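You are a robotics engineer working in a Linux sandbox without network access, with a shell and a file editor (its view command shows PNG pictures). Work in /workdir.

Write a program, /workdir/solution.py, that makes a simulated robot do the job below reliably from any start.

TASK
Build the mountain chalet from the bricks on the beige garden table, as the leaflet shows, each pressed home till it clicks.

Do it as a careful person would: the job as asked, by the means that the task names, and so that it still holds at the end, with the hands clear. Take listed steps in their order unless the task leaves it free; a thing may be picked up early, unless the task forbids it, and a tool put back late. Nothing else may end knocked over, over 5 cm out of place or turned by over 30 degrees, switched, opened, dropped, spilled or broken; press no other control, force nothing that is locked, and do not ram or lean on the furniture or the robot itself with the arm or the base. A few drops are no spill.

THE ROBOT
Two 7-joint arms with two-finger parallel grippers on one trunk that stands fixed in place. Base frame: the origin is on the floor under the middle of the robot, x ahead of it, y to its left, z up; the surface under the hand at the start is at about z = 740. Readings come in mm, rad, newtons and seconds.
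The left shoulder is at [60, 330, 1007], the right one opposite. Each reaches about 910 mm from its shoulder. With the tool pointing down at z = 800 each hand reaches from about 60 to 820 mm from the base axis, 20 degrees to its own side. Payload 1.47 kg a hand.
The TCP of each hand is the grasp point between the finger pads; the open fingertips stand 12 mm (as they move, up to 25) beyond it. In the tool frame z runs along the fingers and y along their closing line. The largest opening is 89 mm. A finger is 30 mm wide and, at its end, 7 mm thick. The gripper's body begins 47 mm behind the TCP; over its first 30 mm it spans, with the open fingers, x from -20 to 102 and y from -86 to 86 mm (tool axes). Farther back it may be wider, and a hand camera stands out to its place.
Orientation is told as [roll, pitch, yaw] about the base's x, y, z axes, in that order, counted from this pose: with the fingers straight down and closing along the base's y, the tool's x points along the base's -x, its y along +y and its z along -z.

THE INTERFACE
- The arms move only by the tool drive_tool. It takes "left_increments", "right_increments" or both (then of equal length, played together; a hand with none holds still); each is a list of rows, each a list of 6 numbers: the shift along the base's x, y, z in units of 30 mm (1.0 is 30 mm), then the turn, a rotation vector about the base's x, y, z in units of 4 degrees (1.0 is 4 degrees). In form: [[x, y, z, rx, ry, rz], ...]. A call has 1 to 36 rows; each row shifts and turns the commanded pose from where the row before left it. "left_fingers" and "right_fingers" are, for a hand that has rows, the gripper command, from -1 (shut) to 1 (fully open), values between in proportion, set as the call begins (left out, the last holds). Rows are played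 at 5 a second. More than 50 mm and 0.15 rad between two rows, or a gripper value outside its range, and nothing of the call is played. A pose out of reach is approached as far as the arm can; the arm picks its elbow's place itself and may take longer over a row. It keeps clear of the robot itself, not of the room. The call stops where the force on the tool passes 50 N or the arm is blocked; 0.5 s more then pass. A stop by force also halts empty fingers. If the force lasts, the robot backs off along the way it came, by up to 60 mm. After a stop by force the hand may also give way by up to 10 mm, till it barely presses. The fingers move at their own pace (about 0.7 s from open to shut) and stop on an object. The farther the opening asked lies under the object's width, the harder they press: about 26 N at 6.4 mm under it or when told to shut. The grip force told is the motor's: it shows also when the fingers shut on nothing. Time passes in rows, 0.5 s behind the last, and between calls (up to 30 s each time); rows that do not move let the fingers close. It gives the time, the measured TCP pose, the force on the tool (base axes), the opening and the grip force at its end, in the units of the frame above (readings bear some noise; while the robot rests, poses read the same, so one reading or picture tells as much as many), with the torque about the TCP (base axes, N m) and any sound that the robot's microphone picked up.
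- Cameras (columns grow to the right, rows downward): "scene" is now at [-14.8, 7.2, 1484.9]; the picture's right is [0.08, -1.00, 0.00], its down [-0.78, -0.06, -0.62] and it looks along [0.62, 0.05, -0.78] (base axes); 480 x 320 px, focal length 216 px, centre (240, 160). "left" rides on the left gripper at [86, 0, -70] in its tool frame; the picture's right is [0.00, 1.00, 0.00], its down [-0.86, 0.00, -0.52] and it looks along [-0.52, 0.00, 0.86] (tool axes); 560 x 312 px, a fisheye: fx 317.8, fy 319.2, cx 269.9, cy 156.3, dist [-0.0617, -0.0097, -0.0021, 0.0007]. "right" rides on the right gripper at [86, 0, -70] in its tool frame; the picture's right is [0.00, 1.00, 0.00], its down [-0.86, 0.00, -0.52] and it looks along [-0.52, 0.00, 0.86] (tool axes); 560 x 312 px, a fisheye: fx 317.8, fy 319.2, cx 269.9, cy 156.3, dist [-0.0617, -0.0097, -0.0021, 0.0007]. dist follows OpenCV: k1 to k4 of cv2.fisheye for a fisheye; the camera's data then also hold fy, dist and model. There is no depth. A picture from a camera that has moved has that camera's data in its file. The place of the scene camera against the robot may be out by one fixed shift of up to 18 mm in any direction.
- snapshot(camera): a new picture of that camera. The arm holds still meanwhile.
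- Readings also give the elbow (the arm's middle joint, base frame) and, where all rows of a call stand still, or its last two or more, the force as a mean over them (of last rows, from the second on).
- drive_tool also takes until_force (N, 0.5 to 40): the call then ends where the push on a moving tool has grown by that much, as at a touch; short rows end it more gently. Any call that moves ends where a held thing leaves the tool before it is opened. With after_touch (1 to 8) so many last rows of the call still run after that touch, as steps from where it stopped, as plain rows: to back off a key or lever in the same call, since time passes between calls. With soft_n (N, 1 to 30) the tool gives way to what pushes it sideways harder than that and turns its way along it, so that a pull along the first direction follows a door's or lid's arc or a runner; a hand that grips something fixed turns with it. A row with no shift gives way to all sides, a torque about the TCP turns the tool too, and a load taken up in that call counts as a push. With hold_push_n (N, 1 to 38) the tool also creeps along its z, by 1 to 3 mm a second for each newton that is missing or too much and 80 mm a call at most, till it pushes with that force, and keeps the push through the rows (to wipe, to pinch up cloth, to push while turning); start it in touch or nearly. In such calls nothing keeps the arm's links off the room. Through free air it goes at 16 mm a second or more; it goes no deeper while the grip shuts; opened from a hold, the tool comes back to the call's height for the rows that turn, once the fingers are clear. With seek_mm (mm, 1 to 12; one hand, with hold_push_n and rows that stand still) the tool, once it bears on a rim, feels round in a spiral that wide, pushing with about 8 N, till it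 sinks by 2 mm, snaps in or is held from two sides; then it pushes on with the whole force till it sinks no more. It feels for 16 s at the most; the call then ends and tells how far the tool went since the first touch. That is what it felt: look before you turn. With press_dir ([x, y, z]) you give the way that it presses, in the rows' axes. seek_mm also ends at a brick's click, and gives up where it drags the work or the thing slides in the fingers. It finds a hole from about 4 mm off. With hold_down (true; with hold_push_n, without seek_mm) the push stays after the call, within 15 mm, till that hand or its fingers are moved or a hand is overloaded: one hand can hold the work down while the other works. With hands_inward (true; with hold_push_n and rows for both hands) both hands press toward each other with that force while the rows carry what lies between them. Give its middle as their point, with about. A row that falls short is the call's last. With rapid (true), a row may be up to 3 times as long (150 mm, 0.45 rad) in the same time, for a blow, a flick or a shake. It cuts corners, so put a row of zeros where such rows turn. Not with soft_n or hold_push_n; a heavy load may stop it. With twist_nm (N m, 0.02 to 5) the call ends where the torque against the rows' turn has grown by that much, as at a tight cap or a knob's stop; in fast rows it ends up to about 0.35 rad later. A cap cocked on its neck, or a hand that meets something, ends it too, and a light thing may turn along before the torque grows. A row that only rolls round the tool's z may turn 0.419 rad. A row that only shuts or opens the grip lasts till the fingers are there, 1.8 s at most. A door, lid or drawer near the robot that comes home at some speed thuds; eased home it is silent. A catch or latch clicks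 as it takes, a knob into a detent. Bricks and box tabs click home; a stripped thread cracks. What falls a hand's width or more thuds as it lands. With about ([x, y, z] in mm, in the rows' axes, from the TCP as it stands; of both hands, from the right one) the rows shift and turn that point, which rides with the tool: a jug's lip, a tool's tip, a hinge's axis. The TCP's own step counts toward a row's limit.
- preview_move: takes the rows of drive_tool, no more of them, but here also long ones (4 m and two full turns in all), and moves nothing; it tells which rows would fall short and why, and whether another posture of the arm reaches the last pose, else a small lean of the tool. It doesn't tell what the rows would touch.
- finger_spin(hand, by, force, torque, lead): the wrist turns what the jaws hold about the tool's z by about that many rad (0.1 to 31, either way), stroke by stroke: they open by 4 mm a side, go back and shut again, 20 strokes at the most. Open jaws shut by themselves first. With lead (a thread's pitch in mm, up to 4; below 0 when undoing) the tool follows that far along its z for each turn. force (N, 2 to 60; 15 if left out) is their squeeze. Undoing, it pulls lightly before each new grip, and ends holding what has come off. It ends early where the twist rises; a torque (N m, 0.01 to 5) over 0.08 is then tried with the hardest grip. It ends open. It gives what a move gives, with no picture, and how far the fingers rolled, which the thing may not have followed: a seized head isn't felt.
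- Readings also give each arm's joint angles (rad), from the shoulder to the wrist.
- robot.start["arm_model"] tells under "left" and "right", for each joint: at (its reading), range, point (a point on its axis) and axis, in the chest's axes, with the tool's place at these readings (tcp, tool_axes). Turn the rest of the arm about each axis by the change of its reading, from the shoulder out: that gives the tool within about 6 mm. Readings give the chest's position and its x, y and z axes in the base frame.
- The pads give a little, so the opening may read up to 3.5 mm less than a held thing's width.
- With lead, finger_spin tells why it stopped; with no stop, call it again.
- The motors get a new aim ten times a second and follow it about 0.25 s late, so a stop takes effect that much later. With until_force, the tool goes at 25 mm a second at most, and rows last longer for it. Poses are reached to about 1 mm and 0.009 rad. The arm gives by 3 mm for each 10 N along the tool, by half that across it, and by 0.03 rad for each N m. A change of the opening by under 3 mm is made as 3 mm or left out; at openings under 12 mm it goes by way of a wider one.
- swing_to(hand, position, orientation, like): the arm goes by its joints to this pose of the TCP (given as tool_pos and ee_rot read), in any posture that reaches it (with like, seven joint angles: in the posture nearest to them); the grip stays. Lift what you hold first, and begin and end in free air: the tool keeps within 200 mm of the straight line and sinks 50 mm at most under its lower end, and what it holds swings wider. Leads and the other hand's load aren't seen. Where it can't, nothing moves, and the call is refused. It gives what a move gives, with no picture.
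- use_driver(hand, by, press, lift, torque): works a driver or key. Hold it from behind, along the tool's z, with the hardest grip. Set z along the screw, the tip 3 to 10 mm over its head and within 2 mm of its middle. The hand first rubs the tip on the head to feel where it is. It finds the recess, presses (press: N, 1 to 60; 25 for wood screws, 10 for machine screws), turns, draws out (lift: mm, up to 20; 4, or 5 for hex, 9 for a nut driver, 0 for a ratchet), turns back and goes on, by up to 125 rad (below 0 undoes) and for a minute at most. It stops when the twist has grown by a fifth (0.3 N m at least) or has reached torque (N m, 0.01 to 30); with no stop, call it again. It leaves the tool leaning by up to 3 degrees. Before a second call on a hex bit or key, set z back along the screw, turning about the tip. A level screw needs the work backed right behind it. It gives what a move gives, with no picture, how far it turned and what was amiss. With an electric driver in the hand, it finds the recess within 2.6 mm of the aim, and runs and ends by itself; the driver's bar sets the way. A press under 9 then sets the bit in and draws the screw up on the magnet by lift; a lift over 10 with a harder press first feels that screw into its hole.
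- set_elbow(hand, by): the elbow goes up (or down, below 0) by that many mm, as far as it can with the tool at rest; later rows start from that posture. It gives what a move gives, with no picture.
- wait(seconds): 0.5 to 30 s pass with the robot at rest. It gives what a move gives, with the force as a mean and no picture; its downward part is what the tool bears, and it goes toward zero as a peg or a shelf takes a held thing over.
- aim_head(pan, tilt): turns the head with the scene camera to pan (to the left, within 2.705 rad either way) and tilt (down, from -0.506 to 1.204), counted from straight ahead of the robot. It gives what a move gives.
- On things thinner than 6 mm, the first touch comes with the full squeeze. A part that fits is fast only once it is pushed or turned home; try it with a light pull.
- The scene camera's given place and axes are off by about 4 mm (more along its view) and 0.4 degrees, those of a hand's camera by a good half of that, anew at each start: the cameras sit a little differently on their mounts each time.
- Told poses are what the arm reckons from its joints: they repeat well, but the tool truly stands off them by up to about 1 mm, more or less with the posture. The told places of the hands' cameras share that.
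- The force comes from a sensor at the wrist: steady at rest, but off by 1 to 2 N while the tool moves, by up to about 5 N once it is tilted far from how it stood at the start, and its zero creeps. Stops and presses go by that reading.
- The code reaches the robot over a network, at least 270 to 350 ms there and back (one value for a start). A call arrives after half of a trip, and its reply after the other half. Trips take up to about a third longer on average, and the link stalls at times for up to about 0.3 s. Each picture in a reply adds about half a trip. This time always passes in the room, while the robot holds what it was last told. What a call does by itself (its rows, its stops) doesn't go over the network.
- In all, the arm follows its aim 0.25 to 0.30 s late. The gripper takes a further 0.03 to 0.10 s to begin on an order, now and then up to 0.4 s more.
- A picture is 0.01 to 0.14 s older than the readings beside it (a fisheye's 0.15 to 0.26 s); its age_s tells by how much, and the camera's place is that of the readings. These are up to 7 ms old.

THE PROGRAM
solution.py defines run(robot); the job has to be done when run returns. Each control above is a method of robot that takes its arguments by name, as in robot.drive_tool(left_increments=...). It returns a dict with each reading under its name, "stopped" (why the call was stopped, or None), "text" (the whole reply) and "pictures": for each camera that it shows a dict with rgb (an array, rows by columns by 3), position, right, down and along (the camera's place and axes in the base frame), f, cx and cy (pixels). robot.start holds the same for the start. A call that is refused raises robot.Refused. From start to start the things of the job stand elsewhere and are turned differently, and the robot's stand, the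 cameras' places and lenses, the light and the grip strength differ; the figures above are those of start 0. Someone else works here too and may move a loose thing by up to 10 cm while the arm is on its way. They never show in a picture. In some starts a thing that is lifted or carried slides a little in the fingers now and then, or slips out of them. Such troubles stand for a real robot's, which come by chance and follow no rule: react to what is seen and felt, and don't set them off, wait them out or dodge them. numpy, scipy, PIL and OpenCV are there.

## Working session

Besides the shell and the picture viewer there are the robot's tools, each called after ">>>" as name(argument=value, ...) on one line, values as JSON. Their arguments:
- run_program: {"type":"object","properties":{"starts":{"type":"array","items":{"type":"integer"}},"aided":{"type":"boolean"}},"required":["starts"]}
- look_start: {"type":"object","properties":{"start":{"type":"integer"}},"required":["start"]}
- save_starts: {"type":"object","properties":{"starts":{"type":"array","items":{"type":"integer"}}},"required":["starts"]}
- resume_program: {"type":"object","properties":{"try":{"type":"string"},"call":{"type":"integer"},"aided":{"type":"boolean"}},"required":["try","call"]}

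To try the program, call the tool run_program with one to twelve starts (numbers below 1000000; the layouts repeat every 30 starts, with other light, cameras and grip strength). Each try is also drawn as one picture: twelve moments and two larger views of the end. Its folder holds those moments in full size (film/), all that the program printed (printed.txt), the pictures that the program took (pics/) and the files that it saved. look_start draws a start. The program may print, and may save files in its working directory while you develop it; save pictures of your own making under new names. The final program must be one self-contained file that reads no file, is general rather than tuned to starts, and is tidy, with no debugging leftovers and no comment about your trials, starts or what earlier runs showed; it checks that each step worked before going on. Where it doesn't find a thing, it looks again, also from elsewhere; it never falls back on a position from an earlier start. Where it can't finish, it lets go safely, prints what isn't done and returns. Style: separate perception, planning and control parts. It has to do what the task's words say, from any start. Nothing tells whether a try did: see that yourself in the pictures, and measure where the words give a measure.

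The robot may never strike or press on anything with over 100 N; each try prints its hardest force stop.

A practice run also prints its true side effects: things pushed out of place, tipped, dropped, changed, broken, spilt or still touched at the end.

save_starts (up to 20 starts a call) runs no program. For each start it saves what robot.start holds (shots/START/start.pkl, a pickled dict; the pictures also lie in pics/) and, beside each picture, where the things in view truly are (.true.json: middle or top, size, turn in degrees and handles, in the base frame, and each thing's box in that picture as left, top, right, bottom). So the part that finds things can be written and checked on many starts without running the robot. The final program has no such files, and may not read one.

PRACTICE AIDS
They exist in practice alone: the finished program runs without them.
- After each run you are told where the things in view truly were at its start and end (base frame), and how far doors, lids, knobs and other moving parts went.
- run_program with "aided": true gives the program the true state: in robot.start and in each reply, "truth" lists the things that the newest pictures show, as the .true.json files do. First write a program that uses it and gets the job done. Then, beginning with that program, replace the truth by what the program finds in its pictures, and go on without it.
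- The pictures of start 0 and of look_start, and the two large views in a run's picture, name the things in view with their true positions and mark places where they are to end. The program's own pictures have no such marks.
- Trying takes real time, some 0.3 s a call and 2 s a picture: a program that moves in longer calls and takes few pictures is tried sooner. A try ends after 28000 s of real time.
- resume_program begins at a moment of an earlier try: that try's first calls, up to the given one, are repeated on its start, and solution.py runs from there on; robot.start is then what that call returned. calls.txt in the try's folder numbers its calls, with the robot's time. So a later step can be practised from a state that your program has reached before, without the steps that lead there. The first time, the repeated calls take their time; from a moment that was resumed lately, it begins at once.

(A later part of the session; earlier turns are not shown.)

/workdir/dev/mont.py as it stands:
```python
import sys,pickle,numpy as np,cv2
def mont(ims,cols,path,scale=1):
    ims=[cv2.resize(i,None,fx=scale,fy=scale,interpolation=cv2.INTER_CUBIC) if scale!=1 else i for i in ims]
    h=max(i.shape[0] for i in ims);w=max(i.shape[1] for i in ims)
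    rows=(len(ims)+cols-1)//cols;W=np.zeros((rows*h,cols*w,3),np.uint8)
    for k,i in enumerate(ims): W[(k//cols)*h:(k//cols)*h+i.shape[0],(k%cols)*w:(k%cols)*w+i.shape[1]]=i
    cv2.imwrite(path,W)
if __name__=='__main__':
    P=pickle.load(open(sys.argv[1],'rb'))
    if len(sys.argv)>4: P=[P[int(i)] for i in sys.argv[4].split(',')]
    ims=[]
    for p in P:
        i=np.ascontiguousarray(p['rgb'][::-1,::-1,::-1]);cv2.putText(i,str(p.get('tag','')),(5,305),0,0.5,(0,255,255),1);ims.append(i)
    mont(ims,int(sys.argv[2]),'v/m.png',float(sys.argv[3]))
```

View /workdir/v/m.png

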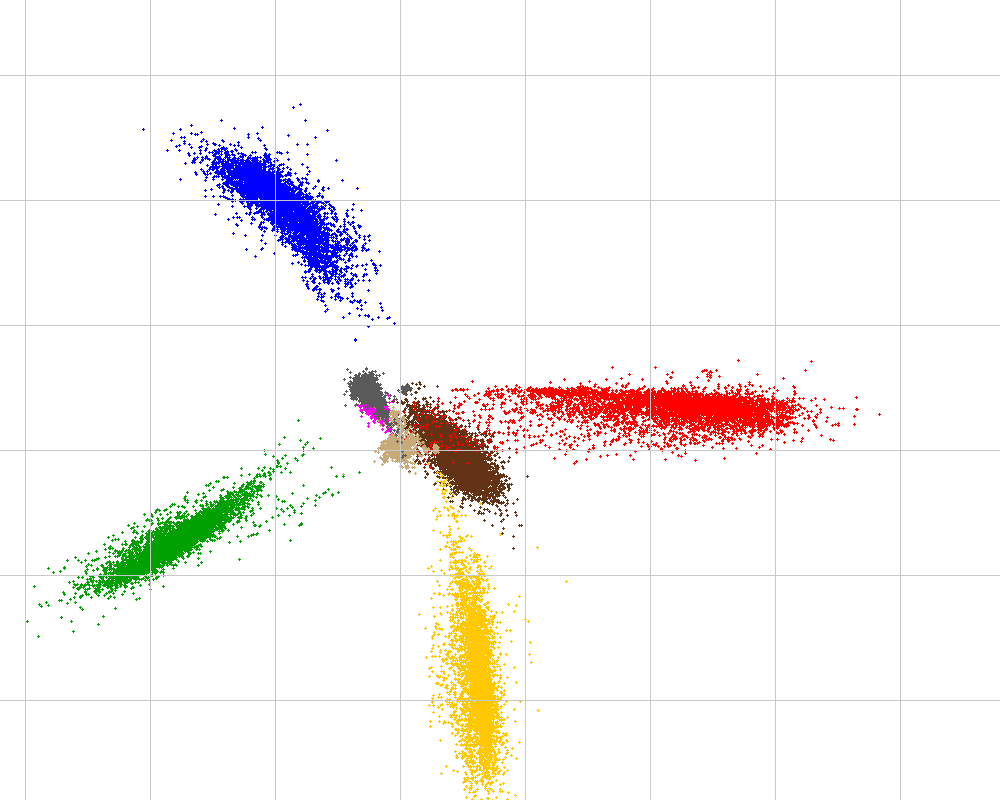

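```bash
cd /workdir; mkdir -p src; cat > src/a_head.py <<'EOF'
"""Build the mountain chalet of the leaflet from the loose bricks on the garden table.

Lengths are in mm, angles in degrees and forces in N, all in the robot's base frame.
The parts are: the model, perception, planning, control, and the job that ties them together.
"""
import itertools
from dataclasses import dataclass, field

import cv2
import numpy as np
from scipy import ndimage
from scipy.spatial.transform import Rotation

# ---------------------------------------------------------------------------------------------
# Model: frames, bricks, the chalet and the hand
# ---------------------------------------------------------------------------------------------

TABLE_Z = 740.0
PITCH = 16.0
COURSE = 19.2
PLATE_HEIGHT = 6.4
STUD_HEIGHT = 4.3
STUD_RADIUS = 4.7
HOLE_RADIUS = 3.0
SLOPE_LIP = 4.0
PLAY = 0.1
UP = np.array([0.0, 0.0, 1.0])
FINGERS_DOWN = np.diag([-1.0, 1.0, -1.0])


def wrap(angle, period=360.0):
    return (angle + period / 2) % period - period / 2


def unit(vector):
    return vector / np.maximum(np.linalg.norm(vector, axis=-1, keepdims=True), 1e-9)


def direction(angle):
    return np.array([np.cos(np.radians(angle)), np.sin(np.radians(angle)), 0.0])


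def bearing(vector):
    return float(np.degrees(np.arctan2(vector[1], vector[0])))


def flat_distance(a, b):
    return float(np.hypot(a[0] - b[0], a[1] - b[1]))


def turn(x=0.0, y=0.0, z=0.0):
    """The rotation matrix of a rotation vector."""
    return cv2.Rodrigues(np.radians([float(x), float(y), float(z)]))[0]


@dataclass(frozen=True, eq=False)
class Pose:
    """A frame, given by its origin and its axes (the columns of a rotation matrix)."""
    origin: np.ndarray
    axes: np.ndarray

    @staticmethod
    def flat(x, y, z, yaw=0.0):
        return Pose(np.array([x, y, z], float), turn(z=yaw))

    def __matmul__(self, other):
        return Pose(self.outward(other.origin), self.axes @ other.axes)

    def inverse(self):
        return Pose(-self.origin @ self.axes, self.axes.T)

    def outward(self, points):
        return np.asarray(points, float) @ self.axes.T + self.origin

    def inward(self, points):
        return (np.asarray(points, float) - self.origin) @ self.axes

    def shifted(self, shift):
        return Pose(self.origin + shift, self.axes)

    def nudged(self, change):
        """Shifted by change[:3] and turned about its origin by change[3:], in the outer axes."""
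        return Pose(self.origin + change[:3], turn(*change[3:]) @ self.axes)

    @property
    def yaw(self):
        return bearing(self.axes[:, 0])

    @property
    def tilt(self):
        return float(np.degrees(np.arccos(np.clip(self.axes[2, 2], -1, 1))))


HERE = Pose.flat(0, 0, 0)


class Shape:
    """A convex body: an outline in x and z drawn out along y, perhaps with hollow studs on top.

    Its edges are cut into strokes of a few points each, which the pictures are searched for.
    """
    STROKE = np.linspace(-0.4, 0.4, 5)

    def __init__(self, outline, half_length, studs=(), stroke_length=8.0):
        outline = np.array(outline, float)
        self.half_width, self.half_length = outline[:, 0].max(), half_length
        self.height = outline[:, 1].max()
        self.studs = np.array([(x, y, self.height) for x, y in studs]).reshape(-1, 3)
        near, far = (np.insert(outline, 1, y, axis=1) for y in (-half_length, half_length))
        self.corners = np.vstack([near, far])
        after = np.roll(np.arange(len(outline)), -1)
        self.normals = np.vstack([unit(np.cross(near[after] - near, [0, 1, 0])), [0, -1, 0], [0, 1, 0]])
        self.offsets = (self.corners @ self.normals.T).max(0)
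        edges = [*zip(near, far), *zip(near, near[after]), *zip(far, far[after])]
        self._cut_strokes(edges, stroke_length)
        self._sample_faces(stroke_length / 2)
        rims = self.strokes[self.polarity < 0, 2]
        self.hull = np.vstack([self.strokes[self.polarity == 0, 2], self.corners, rims])

    def _cut_strokes(self, edges, stroke_length):
        strokes, polarity = [], []
        for start, end in edges:
            count = max(1, round(np.linalg.norm(end - start) / stroke_length))
            for index in range(count):
                strokes.append(start + np.outer((index + 0.5 + self.STROKE) / count, end - start))
                polarity.append(0)
        for stud, (radius, sign), arc in itertools.product(
                self.studs, ((HOLE_RADIUS, 1), (STUD_RADIUS, -1)), range(6)):
            circle = np.array([direction(60 * (arc + part)) for part in self.STROKE])
            strokes.append(stud + STUD_HEIGHT * UP + radius * circle)
            polarity.append(sign)
        self.strokes = np.array(strokes)
        self.polarity = np.array(polarity)

    def _sample_faces(self, spacing):
        samples = []
        for normal, offset in zip(self.normals, self.offsets):
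            corners = self.corners[abs(self.corners @ normal - offset) < 1e-6]
            first = unit(np.cross(normal, UP if abs(normal[1]) > 0.5 else [0, 1, 0]))
            second = np.cross(normal, first)
            spans = [np.linspace(low, high, 2 * max(1, round((high - low) / spacing)) + 1)[1::2]
                     for low, high in ((min(corners @ axis), max(corners @ axis))
                                       for axis in (first, second))]
            grid = np.array([offset * normal + a * first + b * second
                             for a, b in itertools.product(*spans)])
            samples.append(grid[self.distance(grid) < 1e-6])
        self.faces = np.vstack(samples)

    def distance(self, points):
        """How far the points lie outside of the body, at least; negative inside."""
        return (points @ self.normals.T - self.offsets).max(-1)

    def hides(self, eye, points):
        """Which of the points the body or its studs hide from the eye."""
        rays = eye - points
        room = self.offsets - 0.25 - points @ self.normals.T
        rate = rays @ self.normals.T
        crossing = room / np.where(abs(rate) < 1e-9, 1e-9, rate)
        enter = np.where(rate < 0, crossing, 0).max(1)
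        leave = np.where(rate >= 0, crossing, 1).min(1)
        hidden = enter < leave
        if len(self.studs) and eye[2] > self.height + STUD_HEIGHT:
            lower = np.flatnonzero(~hidden & (points[:, 2] < self.height + 0.5))
            for level in (0.3 * STUD_HEIGHT, STUD_HEIGHT):
                along = (self.height + level - points[lower, 2]) / rays[lower, 2]
                passing = points[lower, :2] + along[:, None] * rays[lower, :2]
                gaps = np.linalg.norm(passing[:, None] - self.studs[:, :2], axis=-1)
                hidden[lower[gaps.min(1, initial=np.inf) < STUD_RADIUS]] = True
        return hidden


def studded(columns, rows, height, sloped=False):
    """A brick with its origin under its middle; a sloped one falls toward +x."""
    a = columns * PITCH / 2 - PLAY
    top = [(a, SLOPE_LIP), (0, height)] if sloped else [(a, height)]
    xs, ys = ((np.arange(n) - (n - 1) / 2) * PITCH for n in (columns, rows))
    studs = [(x, y) for x in xs for y in ys if x < 0 or not sloped]
    return Shape([(-a, 0), (-a, height), *top[::-1], (a, 0)], rows * PITCH / 2 - PLAY, studs)


@dataclass(frozen=True, eq=False)
class Kind:
    name: str
    colour: str
    shape: Shape
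    symmetry: float


BRICK = studded(2, 3, COURSE)
GREY, BROWN, WHITE, BLUE, YELLOW = (Kind(f"{colour} brick", colour, BRICK, 180)
                                    for colour in ("grey", "brown", "white", "blue", "yellow"))
SLOPE = Kind("red sloped brick", "red", studded(2, 3, COURSE, sloped=True), 360)
CHIMNEY = Kind("small grey brick", "grey", studded(2, 2, COURSE), 90)
PLATE = Kind("green base plate", "green", studded(8, 6, PLATE_HEIGHT), 180)
LOOSE_KINDS = (GREY, BROWN, WHITE, BLUE, YELLOW, SLOPE, CHIMNEY)


@dataclass(frozen=True, eq=False)
class Part:
    """A brick of some kind at some pose."""
    kind: Kind
    pose: Pose

    def within(self, frame):
        return Part(self.kind, frame @ self.pose)

    @property
    def middle(self):
        return self.pose.outward(self.kind.shape.height / 2 * UP)


def seat(kind, course, column, row=0.5):
    """A brick's place on the plate; column and row count studs from the plate's middle."""
    yaw = 180 if kind is SLOPE and column < 0 else 0
    return Part(kind, Pose.flat(column * PITCH, row * PITCH, PLATE_HEIGHT + course * COURSE, yaw))


# Steps 2 to 8 of the leaflet. Within a step the middle goes first, so that no brick has to be
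# fitted between two others.
CHALET = (
    seat(BROWN, 0, 0), seat(GREY, 0, -2), seat(GREY, 0, 2),
    seat(BLUE, 1, 0), seat(WHITE, 1, -2), seat(WHITE, 1, 2),
    seat(BROWN, 2, -1), seat(BROWN, 2, 1),
    seat(SLOPE, 2, -3), seat(SLOPE, 2, 3),
    seat(YELLOW, 3, 0), seat(SLOPE, 3, -2), seat(SLOPE, 3, 2),
    seat(SLOPE, 4, -1), seat(SLOPE, 4, 1),
    seat(CHIMNEY, 5, 0, row=1),
)
BARE_PLATE = Part(PLATE, HERE)


def fingertip_reach(opening):
    """How far the fingertips stand beyond the TCP at an opening."""
    return float(np.interp(opening, (0, 30, 48, 64, 76, 89), (24.7, 25.0, 23.7, 20.8, 17.5, 12.6)))


EOF
cat > src/b_camera.py <<'EOF'
# ---------------------------------------------------------------------------------------------
# Perception
# ---------------------------------------------------------------------------------------------


def camera_pose(picture):
    axes = np.array([picture["right"], picture["down"], picture["along"]], float).T
    return Pose(np.array(picture["position"], float), Rotation.from_matrix(axes).as_matrix())


class Lens:
    """Maps between pixels and directions in the camera's own frame."""

    def __init__(self, picture):
        self.focal = np.array([picture["f"], picture.get("fy", picture["f"])])
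        self.centre = np.array([picture["cx"], picture["cy"]])
        self.fisheye = picture.get("dist")
        rows, columns = picture["rgb"].shape[:2]
        self.rays = self._rays(np.dstack(np.meshgrid(np.arange(columns), np.arange(rows))))

    def _spread(self, angle):
        return 1 + angle ** 2 * np.polyval(self.fisheye[::-1], angle ** 2)

    def _rays(self, pixels):
        plane = (pixels - self.centre) / self.focal
        if self.fisheye is None:
            return unit(np.dstack([plane, np.ones(plane.shape[:2])]))
        angle = radius = np.linalg.norm(plane, axis=-1)
        for _ in range(10):
            angle = radius / self._spread(angle)
        return np.dstack([unit(plane) * np.sin(angle)[..., None], np.cos(angle)])

    def project(self, points):
        if self.fisheye is None:
            return self.centre + self.focal * points[..., :2] / np.maximum(points[..., 2:], 1.0)
        radius = np.maximum(np.hypot(points[..., 0], points[..., 1]), 1e-9)
        angle = np.minimum(np.arctan2(radius, points[..., 2]), 1.5)
        scale = angle * self._spread(angle) / radius
        return self.centre + self.focal * points[..., :2] * scale[..., None]


def finger_outlines(opening):
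    """Convex pieces, in the tool frame, that cover what the hand's camera sees of its fingers."""
    tip, pad = fingertip_reach(opening), opening / 2
    sections = (((tip, 10, pad, pad + 7), (tip - 18, 16, pad, pad + 8)),
                ((tip - 16, 16, pad, pad + 12), (tip - 38, 16, pad, pad + 13)),
                ((tip - 32, 17, pad + 3, pad + 20), (tip - 55, 17, pad - 3, pad + 42)))
    return [np.array([(sign * x, side * y, z) for z, x, *ys in piece for y in ys for sign in (-1, 1)])
            for piece in sections for side in (-1, 1)]


COLOURS = ("table", "white", "grey", "brown", "red", "yellow", "green", "blue", "other")
LABEL = {name: index for index, name in enumerate(COLOURS)}


def label_colours(redness, blueness, lightness):
    """Names each pixel's colour from the logarithms of its ratios to the table's colour."""
    neutral = (blueness > 0.09) & (redness < 0.25 * blueness - 0.06) & (redness > -0.3)
    rules = (
        ("green", (redness + 0.5 * blueness < -0.3) & (blueness < 0.15)),
        ("blue", blueness > 0.42),
        ("yellow", (blueness < -0.3) & (redness > 0.08)),
        ("red", (redness > 0.52) | ((redness + blueness > 0.3) & (redness > 0.1) & (lightness > -0.7))),
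        ("brown", (lightness < -0.6) & (redness > 0.03) & (redness + 0.4 * blueness > 0.1)),
        ("white", neutral & (lightness > -0.25)),
        ("grey", neutral),
        ("table", (abs(redness) < 0.14) & (abs(blueness) < 0.16)),
    )
    return np.select([rule for _, rule in rules], [LABEL[name] for name, _ in rules], LABEL["other"])


class View:
    """One picture with its camera, its colours named, and the fingers masked out."""

    def __init__(self, picture, lens, camera, tool=None, opening=0.0, table_colour=None):
        self.lens, self.camera, self.tool = lens, camera, tool
        self.rgb = cv2.GaussianBlur(picture["rgb"].astype(np.float32), (0, 0), 0.7)
        self.size = np.array(self.rgb.shape[1::-1])
        self.fingers = np.zeros(self.rgb.shape[:2], bool)
        if tool is not None:
            for piece in finger_outlines(opening):
                self.fingers |= self.fill(tool.outward(piece))
        self.table_colour = self._table_colour(table_colour)
        ratios = np.log((self.rgb + 8) / (self.table_colour + 8))
        self.lightness = ratios.mean(-1)
        self.labels = label_colours(ratios[..., 0] - ratios[..., 1], ratios[..., 2] - ratios[..., 1],
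                                    self.lightness)

    def _table_colour(self, expected):
        """The commonest warm hue where the table lies, or the commonest near the one expected."""
        ground = self.on_plane(TABLE_Z)[::3, ::3]
        pixels = self.rgb[::3, ::3]
        hues = np.log((pixels[..., ::2] + 8) / (pixels[..., 1:2] + 8))
        usable = ~self.fingers[::3, ::3] & (pixels[..., 1] > 40)
        if expected is None:
            usable &= (abs(ground[..., 0] - 620) < 130) & (abs(ground[..., 1]) < 480)
        else:
            usable &= np.linalg.norm(hues - np.log((expected[::2] + 8) / (expected[1] + 8)), axis=-1) < 0.09
        if usable.sum() < 200:
            return np.median(pixels.reshape(-1, 3), axis=0) if expected is None else expected
        hues, pixels = hues[usable], pixels[usable]
        common = np.median(hues, axis=0)
        for width in (0.12, 0.06, 0.04):
            gaps = np.linalg.norm(hues - common, axis=-1)
            alike = gaps <= max(width, np.percentile(gaps, 10))
            common = hues[alike].mean(0)
        return np.median(pixels[alike], axis=0)

    def project(self, points):
        return self.lens.project(self.camera.inward(points))

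    def on_plane(self, height, where=slice(None)):
        """Where the rays of the pixels meet a level plane."""
        rays = self.lens.rays[where] @ self.camera.axes.T
        return self.camera.origin + rays * (height - self.camera.origin[2]) / np.minimum(rays[..., 2:], -0.02)

    def fill(self, points):
        """The mask of the convex outline of these points."""
        mask = np.zeros(self.rgb.shape[:2], np.uint8)
        outline = cv2.convexHull(np.round(16 * np.clip(self.project(points), -2000, 2000)).astype(np.int32))
        return cv2.fillConvexPoly(mask, outline, 1, shift=4).astype(bool)

    def read(self, image, pixels):
        columns, rows = np.moveaxis(np.clip(np.round(pixels).astype(int), 0, self.size - 1), -1, 0)
        return image[rows, columns]

    def shows(self, pixels, margin=2):
        inside = ((pixels >= margin) & (pixels < self.size - margin)).all(-1)
        return inside & ~self.read(self.fingers, pixels)

    def sees(self, points, parts):
        """Which points are in the picture and hidden neither by the fingers nor by the parts."""
        seen = self.shows(self.project(points))
        for part in parts:
            rest = np.flatnonzero(seen)
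            seen[rest] = ~part.kind.shape.hides(part.pose.inward(self.camera.origin),
                                                part.pose.inward(points[rest]))
        return seen


EOF
cat > src/c_fit.py <<'EOF'
class Track:
    """The edges of a rigid group of parts that one view should show, and where it does show them."""

    def __init__(self, view, parts, pose, blockers=()):
        self.view = view
        strokes = np.vstack([part.pose.outward(part.kind.shape.strokes) for part in parts])
        polarity = np.concatenate([part.kind.shape.polarity for part in parts])
        scene = [*blockers, *(part.within(pose) for part in parts)]
        placed = pose.outward(strokes)
        seen = view.sees(placed[:, ::2].reshape(-1, 3), scene).reshape(-1, 3).all(1)
        scale = view.lens.focal[0] / np.linalg.norm(placed[:, 2] - view.camera.origin, axis=-1)
        seen &= (polarity >= 0) | (scale > 1.2)
        self.strokes, self.polarity, self.scale = strokes[seen], polarity[seen], scale[seen]
        self.found = self.normals = self.weights = None

    def pixels(self, relative):
        """The strokes' middles in the picture, given the parts' pose in the camera's frame."""
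        return self.view.lens.project(relative.outward(self.strokes[:, 2]))

    def contrast(self, relative, offsets):
        """How strongly the colour changes across each stroke, at these offsets in pixels."""
        points = self.view.lens.project(relative.outward(self.strokes))
        along = unit(np.gradient(points, axis=1))
        normals = np.stack([-along[..., 1], along[..., 0]], -1)
        self.normals = normals[:, 2]
        steps = np.concatenate([offsets[:1] - (1.0, 0.5), offsets, offsets[-1:] + (0.5, 1.0)])
        probes = (points[:, :, None] + normals[:, :, None] * steps[:, None]).astype(np.float32)
        probes = probes.reshape(len(points), -1, 2)
        colours = cv2.remap(self.view.rgb, probes[..., 0], probes[..., 1], cv2.INTER_LINEAR,
                            borderMode=cv2.BORDER_REPLICATE)
        colours = colours.reshape(len(points), -1, len(steps), 3).mean(1)
        change = (colours[:, 3:-1] - colours[:, 1:-3]) / (colours.mean((1, 2), keepdims=True) + 25)
        grey = change.sum(-1) / np.sqrt(3)
        plain = np.sqrt(grey ** 2 + 4 * np.maximum((change ** 2).sum(-1) - grey ** 2, 0))
        return np.where(self.polarity[:, None] == 0, plain, np.maximum(self.polarity[:, None] * grey, 0))

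    def search(self, relative, reach):
        """Looks for each stroke's edge up to reach mm to either side."""
        widths = np.clip(reach * self.scale, 1.5, 12.0)
        offsets = np.arange(-np.ceil(widths.max()) - 1, np.ceil(widths.max()) + 1.1, 0.5)
        contrast = self.contrast(relative, offsets)
        before, middle, after = contrast[:, :-2], contrast[:, 1:-1], contrast[:, 2:]
        nearness = np.maximum(1 - 0.7 * (offsets[1:-1] / widths[:, None]) ** 2, 0)
        merit = np.where((middle > before) & (middle >= after), middle * nearness, 0)
        best = np.arange(len(merit)), merit.argmax(1)
        curve = np.minimum(before[best] - 2 * middle[best] + after[best], -1e-6)
        offset = offsets[1:-1][best[1]] + np.clip(0.25 * (before[best] - after[best]) / curve, -0.25, 0.25)
        self.found = self.pixels(relative) + self.normals * offset[:, None]
        strength = np.where(merit[best] > 0, middle[best], 0)
        self.weights = strength ** 2 / (strength ** 2 + 0.06 ** 2)

    def misses(self, relative):
        return ((self.pixels(relative) - self.found) * self.normals).sum(-1)

    def support(self, relative):
        """The share of the strokes that lie on an edge of the picture."""
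        if len(self.strokes) < 8:
            return 0.0
        self.search(relative, 1.0)
        slack = np.maximum(0.45 * self.scale, 0.6)
        return float(np.mean(self.weights * np.exp(-0.5 * (self.misses(relative) / slack) ** 2)))


def adjust(tracks, relatives, spreads, reaches, start=None):
    """Finds the parameters that lay the tracks on their pictures' edges.

    relatives(parameters) gives each track's pose in its camera's frame. The parameters are
    expected within spreads of zero; those with no spread stay as they are.
    """
    spreads = np.asarray(spreads, float)
    values = np.zeros(len(spreads)) if start is None else np.array(start, float)
    free = np.flatnonzero(spreads > 0)
    used = [index for index, track in enumerate(tracks) if len(track.strokes) >= 8]
    if not used:
        return values

    def misses(parameters):
        poses = relatives(parameters)
        return np.concatenate([tracks[index].misses(poses[index]) for index in used])

    scale = np.concatenate([tracks[index].scale for index in used])
    for reach in reaches:
        poses = relatives(values)
        for index in used:
            tracks[index].search(poses[index], reach)
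        weights = np.concatenate([tracks[index].weights for index in used])
        miss = misses(values)
        slopes = np.array([misses(values + 0.05 * step) - miss for step in np.eye(len(values))[free]]).T / 0.05
        slack = np.maximum(0.35 * reach * scale, 0.5)
        change = np.zeros(len(free))
        for _ in range(5):
            trust = 0.5 * weights / (1 + ((miss + slopes @ change) / slack) ** 2) ** 2
            normal = slopes.T @ (slopes * trust[:, None]) + np.diag(spreads[free] ** -2)
            change = -np.linalg.solve(normal, slopes.T @ (trust * miss) + values[free] / spreads[free] ** 2)
        values[free] += change
    return values


def fit_pose(views, parts, guess, spreads, reaches, blockers=(), start=None):
    """Fits a rigid group of parts to the edges in the views; gives its pose and its support."""
    first = guess if start is None else guess.nudged(start)
    tracks = [Track(view, parts, first, blockers) for view in views]

    def relatives(change):
        return [view.camera.inverse() @ guess.nudged(change) for view in views]

    change = adjust(tracks, relatives, spreads, reaches, start)
    supports = [track.support(relative) for track, relative in zip(tracks, relatives(change))]
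    counts = [len(track.strokes) + 1e-6 for track in tracks]
    return guess.nudged(change), float(np.average(supports, weights=counts))


EOF
cat > dev/util.py <<'EOF'
import sys,pickle,glob,types,json,time
sys.path.insert(0,'/workdir/dev')
from mont import mont
src=''.join(open(f).read() for f in sorted(glob.glob('/workdir/src/[a-z]_*.py')))
open('/workdir/dev/_all.py','w').write(src)
from _all import *
np.set_printoptions(precision=2,suppress=True,linewidth=170)
_L={}
def mount_of(start,h):
    tool=Pose(np.array(start[h+'_tool_pos']),Rotation.from_euler('xyz',start[h+'_ee_rot']).as_matrix()@FINGERS_DOWN)
    return tool.inverse()@camera_pose(start['pictures'][h])
def mkview(p,start,corr=None,opening=None,tc=None):
    key=(p['f'],p['cx'])
    if key not in _L:_L[key]=Lens(p)
    cam=camera_pose(p)
    if 'dist' not in p: return View(p,_L[key],cam)
    m=mount_of(start,p['hand']);tool=cam@m.inverse()
    if corr is not None: cam=tool@m.nudged(corr)
    return View(p,_L[key],cam,tool,p.get('opening',opening) if opening is None else opening,tc)
def kind_of(t):
    n=t['name']
    if 'plate' in n:return PLATE
    if 'sloped' in n:return SLOPE
    if 'two-by-two' in n:return CHIMNEY
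    return {k.colour:k for k in (GREY,BROWN,WHITE,BLUE,YELLOW)}[n.split()[0]]
def part_of(t):
    k=kind_of(t);return Part(k,Pose.flat(*t['centre'][:2],TABLE_Z,t['yaw']+(90 if k.shape is BRICK else 0)))
def draw(view,parts,pose=HERE,blockers=(),z=3,crop=True,img=None,col=(0,255,255)):
    im=cv2.resize((255*np.clip(view.rgb/200,0,1)**0.7).astype(np.uint8)[...,::-1].copy(),None,fx=z,fy=z,interpolation=cv2.INTER_CUBIC) if img is None else img
    tr=Track(view,parts,pose,blockers)
    if len(tr.strokes)==0: return im
    uv=(view.project(pose.outward(tr.strokes))+0.5)*z-0.5
    for s in uv: cv2.polylines(im,[np.round(s[1:4]*16).astype(np.int32)],False,col,1,cv2.LINE_AA,4)
    if crop:
        a=np.maximum(uv.reshape(-1,2).min(0)-25,0).astype(int);b=(uv.reshape(-1,2).max(0)+25).astype(int)
        im=im[a[1]:b[1],a[0]:b[0]][::-1,::-1].copy()
    return im
PAL=np.array([(120,170,200),(255,255,255),(128,128,128),(20,50,100),(0,0,255),(0,220,255),(0,160,0),(255,0,0),(255,0,255)],np.uint8)
def load(s): return pickle.load(open(glob.glob(f'/workdir/runs/011_start{s}/data.pkl')[0],'rb'))
EOF
cat > dev/t1.py <<'EOF'
from util import *
ims=[]
for s,i in ((31,2),(31,6),(33,13),(37,14),(54,4),(56,8)):
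    D=load(s);v=mkview(D['pics'][i],D['start'])
    a=D['pics'][i]['rgb'][...,::-1].copy();b=PAL[v.labels]
    for im in(a,b):
        cs,_=cv2.findContours(v.fingers.astype(np.uint8),cv2.RETR_LIST,cv2.CHAIN_APPROX_NONE);cv2.drawContours(im,cs,-1,(0,255,0),1)
    ims+=[a[::-1,::-1],b[::-1,::-1]]
mont(ims,4,'/workdir/v/m.png',0.85)
EOF
cd dev; python3 t1.py
```

```text
(no output)
```

View /workdir/v/m.png

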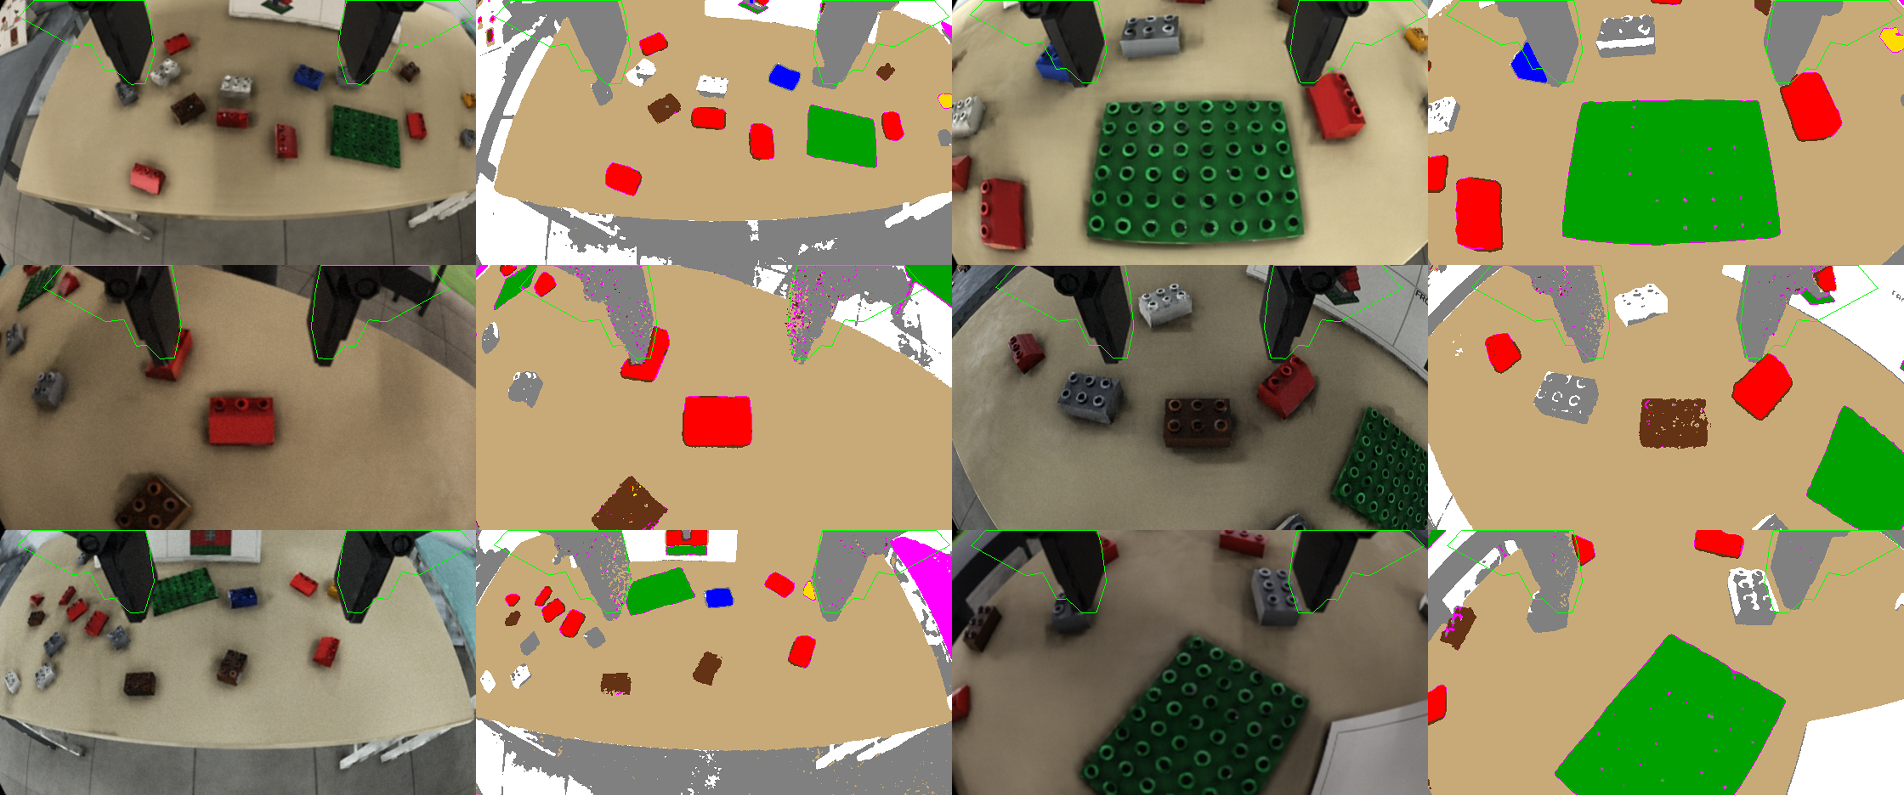

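```bash
cd /workdir && ls -la . src dev && cat src/a_head.py
```

```text
.:
total 44
drwxr-xr-x  9 agent agent 4096 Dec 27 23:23 .
drwxr-xr-x 22 root  root  4096 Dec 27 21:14 ..
drwxr-xr-x  2 agent agent 4096 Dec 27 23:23 dev
drwxr-xr-x  2 agent agent 4096 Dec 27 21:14 pics
drwxr-xr-x 16 agent agent 4096 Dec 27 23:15 runs
drwxr-xr-x 32 agent agent 4096 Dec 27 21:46 shots
-rw-r--r--  1 agent agent 3963 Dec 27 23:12 solution.py
drwxr-xr-x  2 agent agent 4096 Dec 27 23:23 src
drwxr-xr-x  3 agent agent 4096 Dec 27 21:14 start0
drwxr-xr-x  2 agent agent 4096 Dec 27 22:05 v

dev:
total 64
drwxr-xr-x 2 agent agent  4096 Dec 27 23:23 .
drwxr-xr-x 9 agent agent  4096 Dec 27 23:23 ..
-rw-r--r-- 1 agent agent 22049 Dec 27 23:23 _all.py
-rw-r--r-- 1 agent agent  1183 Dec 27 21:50 cam.py
-rw-r--r-- 1 agent agent  3963 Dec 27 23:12 collect.py
-rw-r--r-- 1 agent agent  3404 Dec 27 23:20 colstat.py
-rw-r--r-- 1 agent agent  2396 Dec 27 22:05 explore_lib.py
-rw-r--r-- 1 agent agent   823 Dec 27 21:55 kin.py
-rw-r--r-- 1 agent agent   801 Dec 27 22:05 mont.py
-rw-r--r-- 1 agent agent   417 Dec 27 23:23 t1.py
-rw-r--r-- 1 agent agent  2127 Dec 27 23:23 util.py

src:
total 36
drwxr-xr-x 2 agent agent 4096 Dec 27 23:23 .
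drwxr-xr-x 9 agent agent 4096 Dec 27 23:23 ..
-rw-r--r-- 1 agent agent 9133 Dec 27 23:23 a_head.py
-rw-r--r-- 1 agent agent 6867 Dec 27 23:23 b_camera.py
-rw-r--r-- 1 agent agent 6049 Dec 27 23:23 c_fit.py
"""Build the mountain chalet of the leaflet from the loose bricks on the garden table.

Lengths are in mm, angles in degrees and forces in N, all in the robot's base frame.
The parts are: the model, perception, planning, control, and the job that ties them together.
"""
import itertools
from dataclasses import dataclass, field

import cv2
import numpy as np
from scipy import ndimage
from scipy.spatial.transform import Rotation

# ---------------------------------------------------------------------------------------------
# Model: frames, bricks, the chalet and the hand
# ---------------------------------------------------------------------------------------------

TABLE_Z = 740.0
PITCH = 16.0
COURSE = 19.2
PLATE_HEIGHT = 6.4
STUD_HEIGHT = 4.3
STUD_RADIUS = 4.7
HOLE_RADIUS = 3.0
SLOPE_LIP = 4.0
PLAY = 0.1
UP = np.array([0.0, 0.0, 1.0])
FINGERS_DOWN = np.diag([-1.0, 1.0, -1.0])


def wrap(angle, period=360.0):
    return (angle + period / 2) % period - period / 2


def unit(vector):
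    return vector / np.maximum(np.linalg.norm(vector, axis=-1, keepdims=True), 1e-9)


def direction(angle):
    return np.array([np.cos(np.radians(angle)), np.sin(np.radians(angle)), 0.0])


def bearing(vector):
    return float(np.degrees(np.arctan2(vector[1], vector[0])))


def flat_distance(a, b):
    return float(np.hypot(a[0] - b[0], a[1] - b[1]))


def turn(x=0.0, y=0.0, z=0.0):
    """The rotation matrix of a rotation vector."""
    return cv2.Rodrigues(np.radians([float(x), float(y), float(z)]))[0]


@dataclass(frozen=True, eq=False)
class Pose:
    """A frame, given by its origin and its axes (the columns of a rotation matrix)."""
    origin: np.ndarray
    axes: np.ndarray

    @staticmethod
    def flat(x, y, z, yaw=0.0):
        return Pose(np.array([x, y, z], float), turn(z=yaw))

    def __matmul__(self, other):
        return Pose(self.outward(other.origin), self.axes @ other.axes)

    def inverse(self):
        return Pose(-self.origin @ self.axes, self.axes.T)

    def outward(self, points):
        return np.asarray(points, float) @ self.axes.T + self.origin

    def inward(self, points):
        return (np.asarray(points, float) - self.origin) @ self.axes

    def shifted(self, shift):
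        return Pose(self.origin + shift, self.axes)

    def nudged(self, change):
        """Shifted by change[:3] and turned about its origin by change[3:], in the outer axes."""
        return Pose(self.origin + change[:3], turn(*change[3:]) @ self.axes)

    @property
    def yaw(self):
        return bearing(self.axes[:, 0])

    @property
    def tilt(self):
        return float(np.degrees(np.arccos(np.clip(self.axes[2, 2], -1, 1))))


HERE = Pose.flat(0, 0, 0)


class Shape:
    """A convex body: an outline in x and z drawn out along y, perhaps with hollow studs on top.

    Its edges are cut into strokes of a few points each, which the pictures are searched for.
    """
    STROKE = np.linspace(-0.4, 0.4, 5)

    def __init__(self, outline, half_length, studs=(), stroke_length=8.0):
        outline = np.array(outline, float)
        self.half_width, self.half_length = outline[:, 0].max(), half_length
        self.height = outline[:, 1].max()
        self.studs = np.array([(x, y, self.height) for x, y in studs]).reshape(-1, 3)
        near, far = (np.insert(outline, 1, y, axis=1) for y in (-half_length, half_length))
        self.corners = np.vstack([near, far])
        after = np.roll(np.arange(len(outline)), -1)
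        self.normals = np.vstack([unit(np.cross(near[after] - near, [0, 1, 0])), [0, -1, 0], [0, 1, 0]])
        self.offsets = (self.corners @ self.normals.T).max(0)
        edges = [*zip(near, far), *zip(near, near[after]), *zip(far, far[after])]
        self._cut_strokes(edges, stroke_length)
        self._sample_faces(stroke_length / 2)
        rims = self.strokes[self.polarity < 0, 2]
        self.hull = np.vstack([self.strokes[self.polarity == 0, 2], self.corners, rims])

    def _cut_strokes(self, edges, stroke_length):
        strokes, polarity = [], []
        for start, end in edges:
            count = max(1, round(np.linalg.norm(end - start) / stroke_length))
            for index in range(count):
                strokes.append(start + np.outer((index + 0.5 + self.STROKE) / count, end - start))
                polarity.append(0)
        for stud, (radius, sign), arc in itertools.product(
                self.studs, ((HOLE_RADIUS, 1), (STUD_RADIUS, -1)), range(6)):
            circle = np.array([direction(60 * (arc + part)) for part in self.STROKE])
            strokes.append(stud + STUD_HEIGHT * UP + radius * circle)
            polarity.append(sign)
        self.strokes = np.array(strokes)
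        self.polarity = np.array(polarity)

    def _sample_faces(self, spacing):
        samples = []
        for normal, offset in zip(self.normals, self.offsets):
            corners = self.corners[abs(self.corners @ normal - offset) < 1e-6]
            first = unit(np.cross(normal, UP if abs(normal[1]) > 0.5 else [0, 1, 0]))
            second = np.cross(normal, first)
            spans = [np.linspace(low, high, 2 * max(1, round((high - low) / spacing)) + 1)[1::2]
                     for low, high in ((min(corners @ axis), max(corners @ axis))
                                       for axis in (first, second))]
            grid = np.array([offset * normal + a * first + b * second
                             for a, b in itertools.product(*spans)])
            samples.append(grid[self.distance(grid) < 1e-6])
        self.faces = np.vstack(samples)

    def distance(self, points):
        """How far the points lie outside of the body, at least; negative inside."""
        return (points @ self.normals.T - self.offsets).max(-1)

    def hides(self, eye, points):
        """Which of the points the body or its studs hide from the eye."""
        rays = eye - points
        room = self.offsets - 0.25 - points @ self.normals.T
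        rate = rays @ self.normals.T
        crossing = room / np.where(abs(rate) < 1e-9, 1e-9, rate)
        enter = np.where(rate < 0, crossing, 0).max(1)
        leave = np.where(rate >= 0, crossing, 1).min(1)
        hidden = enter < leave
        if len(self.studs) and eye[2] > self.height + STUD_HEIGHT:
            lower = np.flatnonzero(~hidden & (points[:, 2] < self.height + 0.5))
            for level in (0.3 * STUD_HEIGHT, STUD_HEIGHT):
                along = (self.height + level - points[lower, 2]) / rays[lower, 2]
                passing = points[lower, :2] + along[:, None] * rays[lower, :2]
                gaps = np.linalg.norm(passing[:, None] - self.studs[:, :2], axis=-1)
                hidden[lower[gaps.min(1, initial=np.inf) < STUD_RADIUS]] = True
        return hidden


def studded(columns, rows, height, sloped=False):
    """A brick with its origin under its middle; a sloped one falls toward +x."""
    a = columns * PITCH / 2 - PLAY
    top = [(a, SLOPE_LIP), (0, height)] if sloped else [(a, height)]
    xs, ys = ((np.arange(n) - (n - 1) / 2) * PITCH for n in (columns, rows))
    studs = [(x, y) for x in xs for y in ys if x < 0 or not sloped]
    return Shape([(-a, 0), (-a, height), *top[::-1], (a, 0)], rows * PITCH / 2 - PLAY, studs)


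@dataclass(frozen=True, eq=False)
class Kind:
    name: str
    colour: str
    shape: Shape
    symmetry: float


BRICK = studded(2, 3, COURSE)
GREY, BROWN, WHITE, BLUE, YELLOW = (Kind(f"{colour} brick", colour, BRICK, 180)
                                    for colour in ("grey", "brown", "white", "blue", "yellow"))
SLOPE = Kind("red sloped brick", "red", studded(2, 3, COURSE, sloped=True), 360)
CHIMNEY = Kind("small grey brick", "grey", studded(2, 2, COURSE), 90)
PLATE = Kind("green base plate", "green", studded(8, 6, PLATE_HEIGHT), 180)
LOOSE_KINDS = (GREY, BROWN, WHITE, BLUE, YELLOW, SLOPE, CHIMNEY)


@dataclass(frozen=True, eq=False)
class Part:
    """A brick of some kind at some pose."""
    kind: Kind
    pose: Pose

    def within(self, frame):
        return Part(self.kind, frame @ self.pose)

    @property
    def middle(self):
        return self.pose.outward(self.kind.shape.height / 2 * UP)


def seat(kind, course, column, row=0.5):
    """A brick's place on the plate; column and row count studs from the plate's middle."""
    yaw = 180 if kind is SLOPE and column < 0 else 0
    return Part(kind, Pose.flat(column * PITCH, row * PITCH, PLATE_HEIGHT + course * COURSE, yaw))


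# Steps 2 to 8 of the leaflet. Within a step the middle goes first, so that no brick has to be
# fitted between two others.
CHALET = (
    seat(BROWN, 0, 0), seat(GREY, 0, -2), seat(GREY, 0, 2),
    seat(BLUE, 1, 0), seat(WHITE, 1, -2), seat(WHITE, 1, 2),
    seat(BROWN, 2, -1), seat(BROWN, 2, 1),
    seat(SLOPE, 2, -3), seat(SLOPE, 2, 3),
    seat(YELLOW, 3, 0), seat(SLOPE, 3, -2), seat(SLOPE, 3, 2),
    seat(SLOPE, 4, -1), seat(SLOPE, 4, 1),
    seat(CHIMNEY, 5, 0, row=1),
)
BARE_PLATE = Part(PLATE, HERE)


def fingertip_reach(opening):
    """How far the fingertips stand beyond the TCP at an opening."""
    return float(np.interp(opening, (0, 30, 48, 64, 76, 89), (24.7, 25.0, 23.7, 20.8, 17.5, 12.6)))
```

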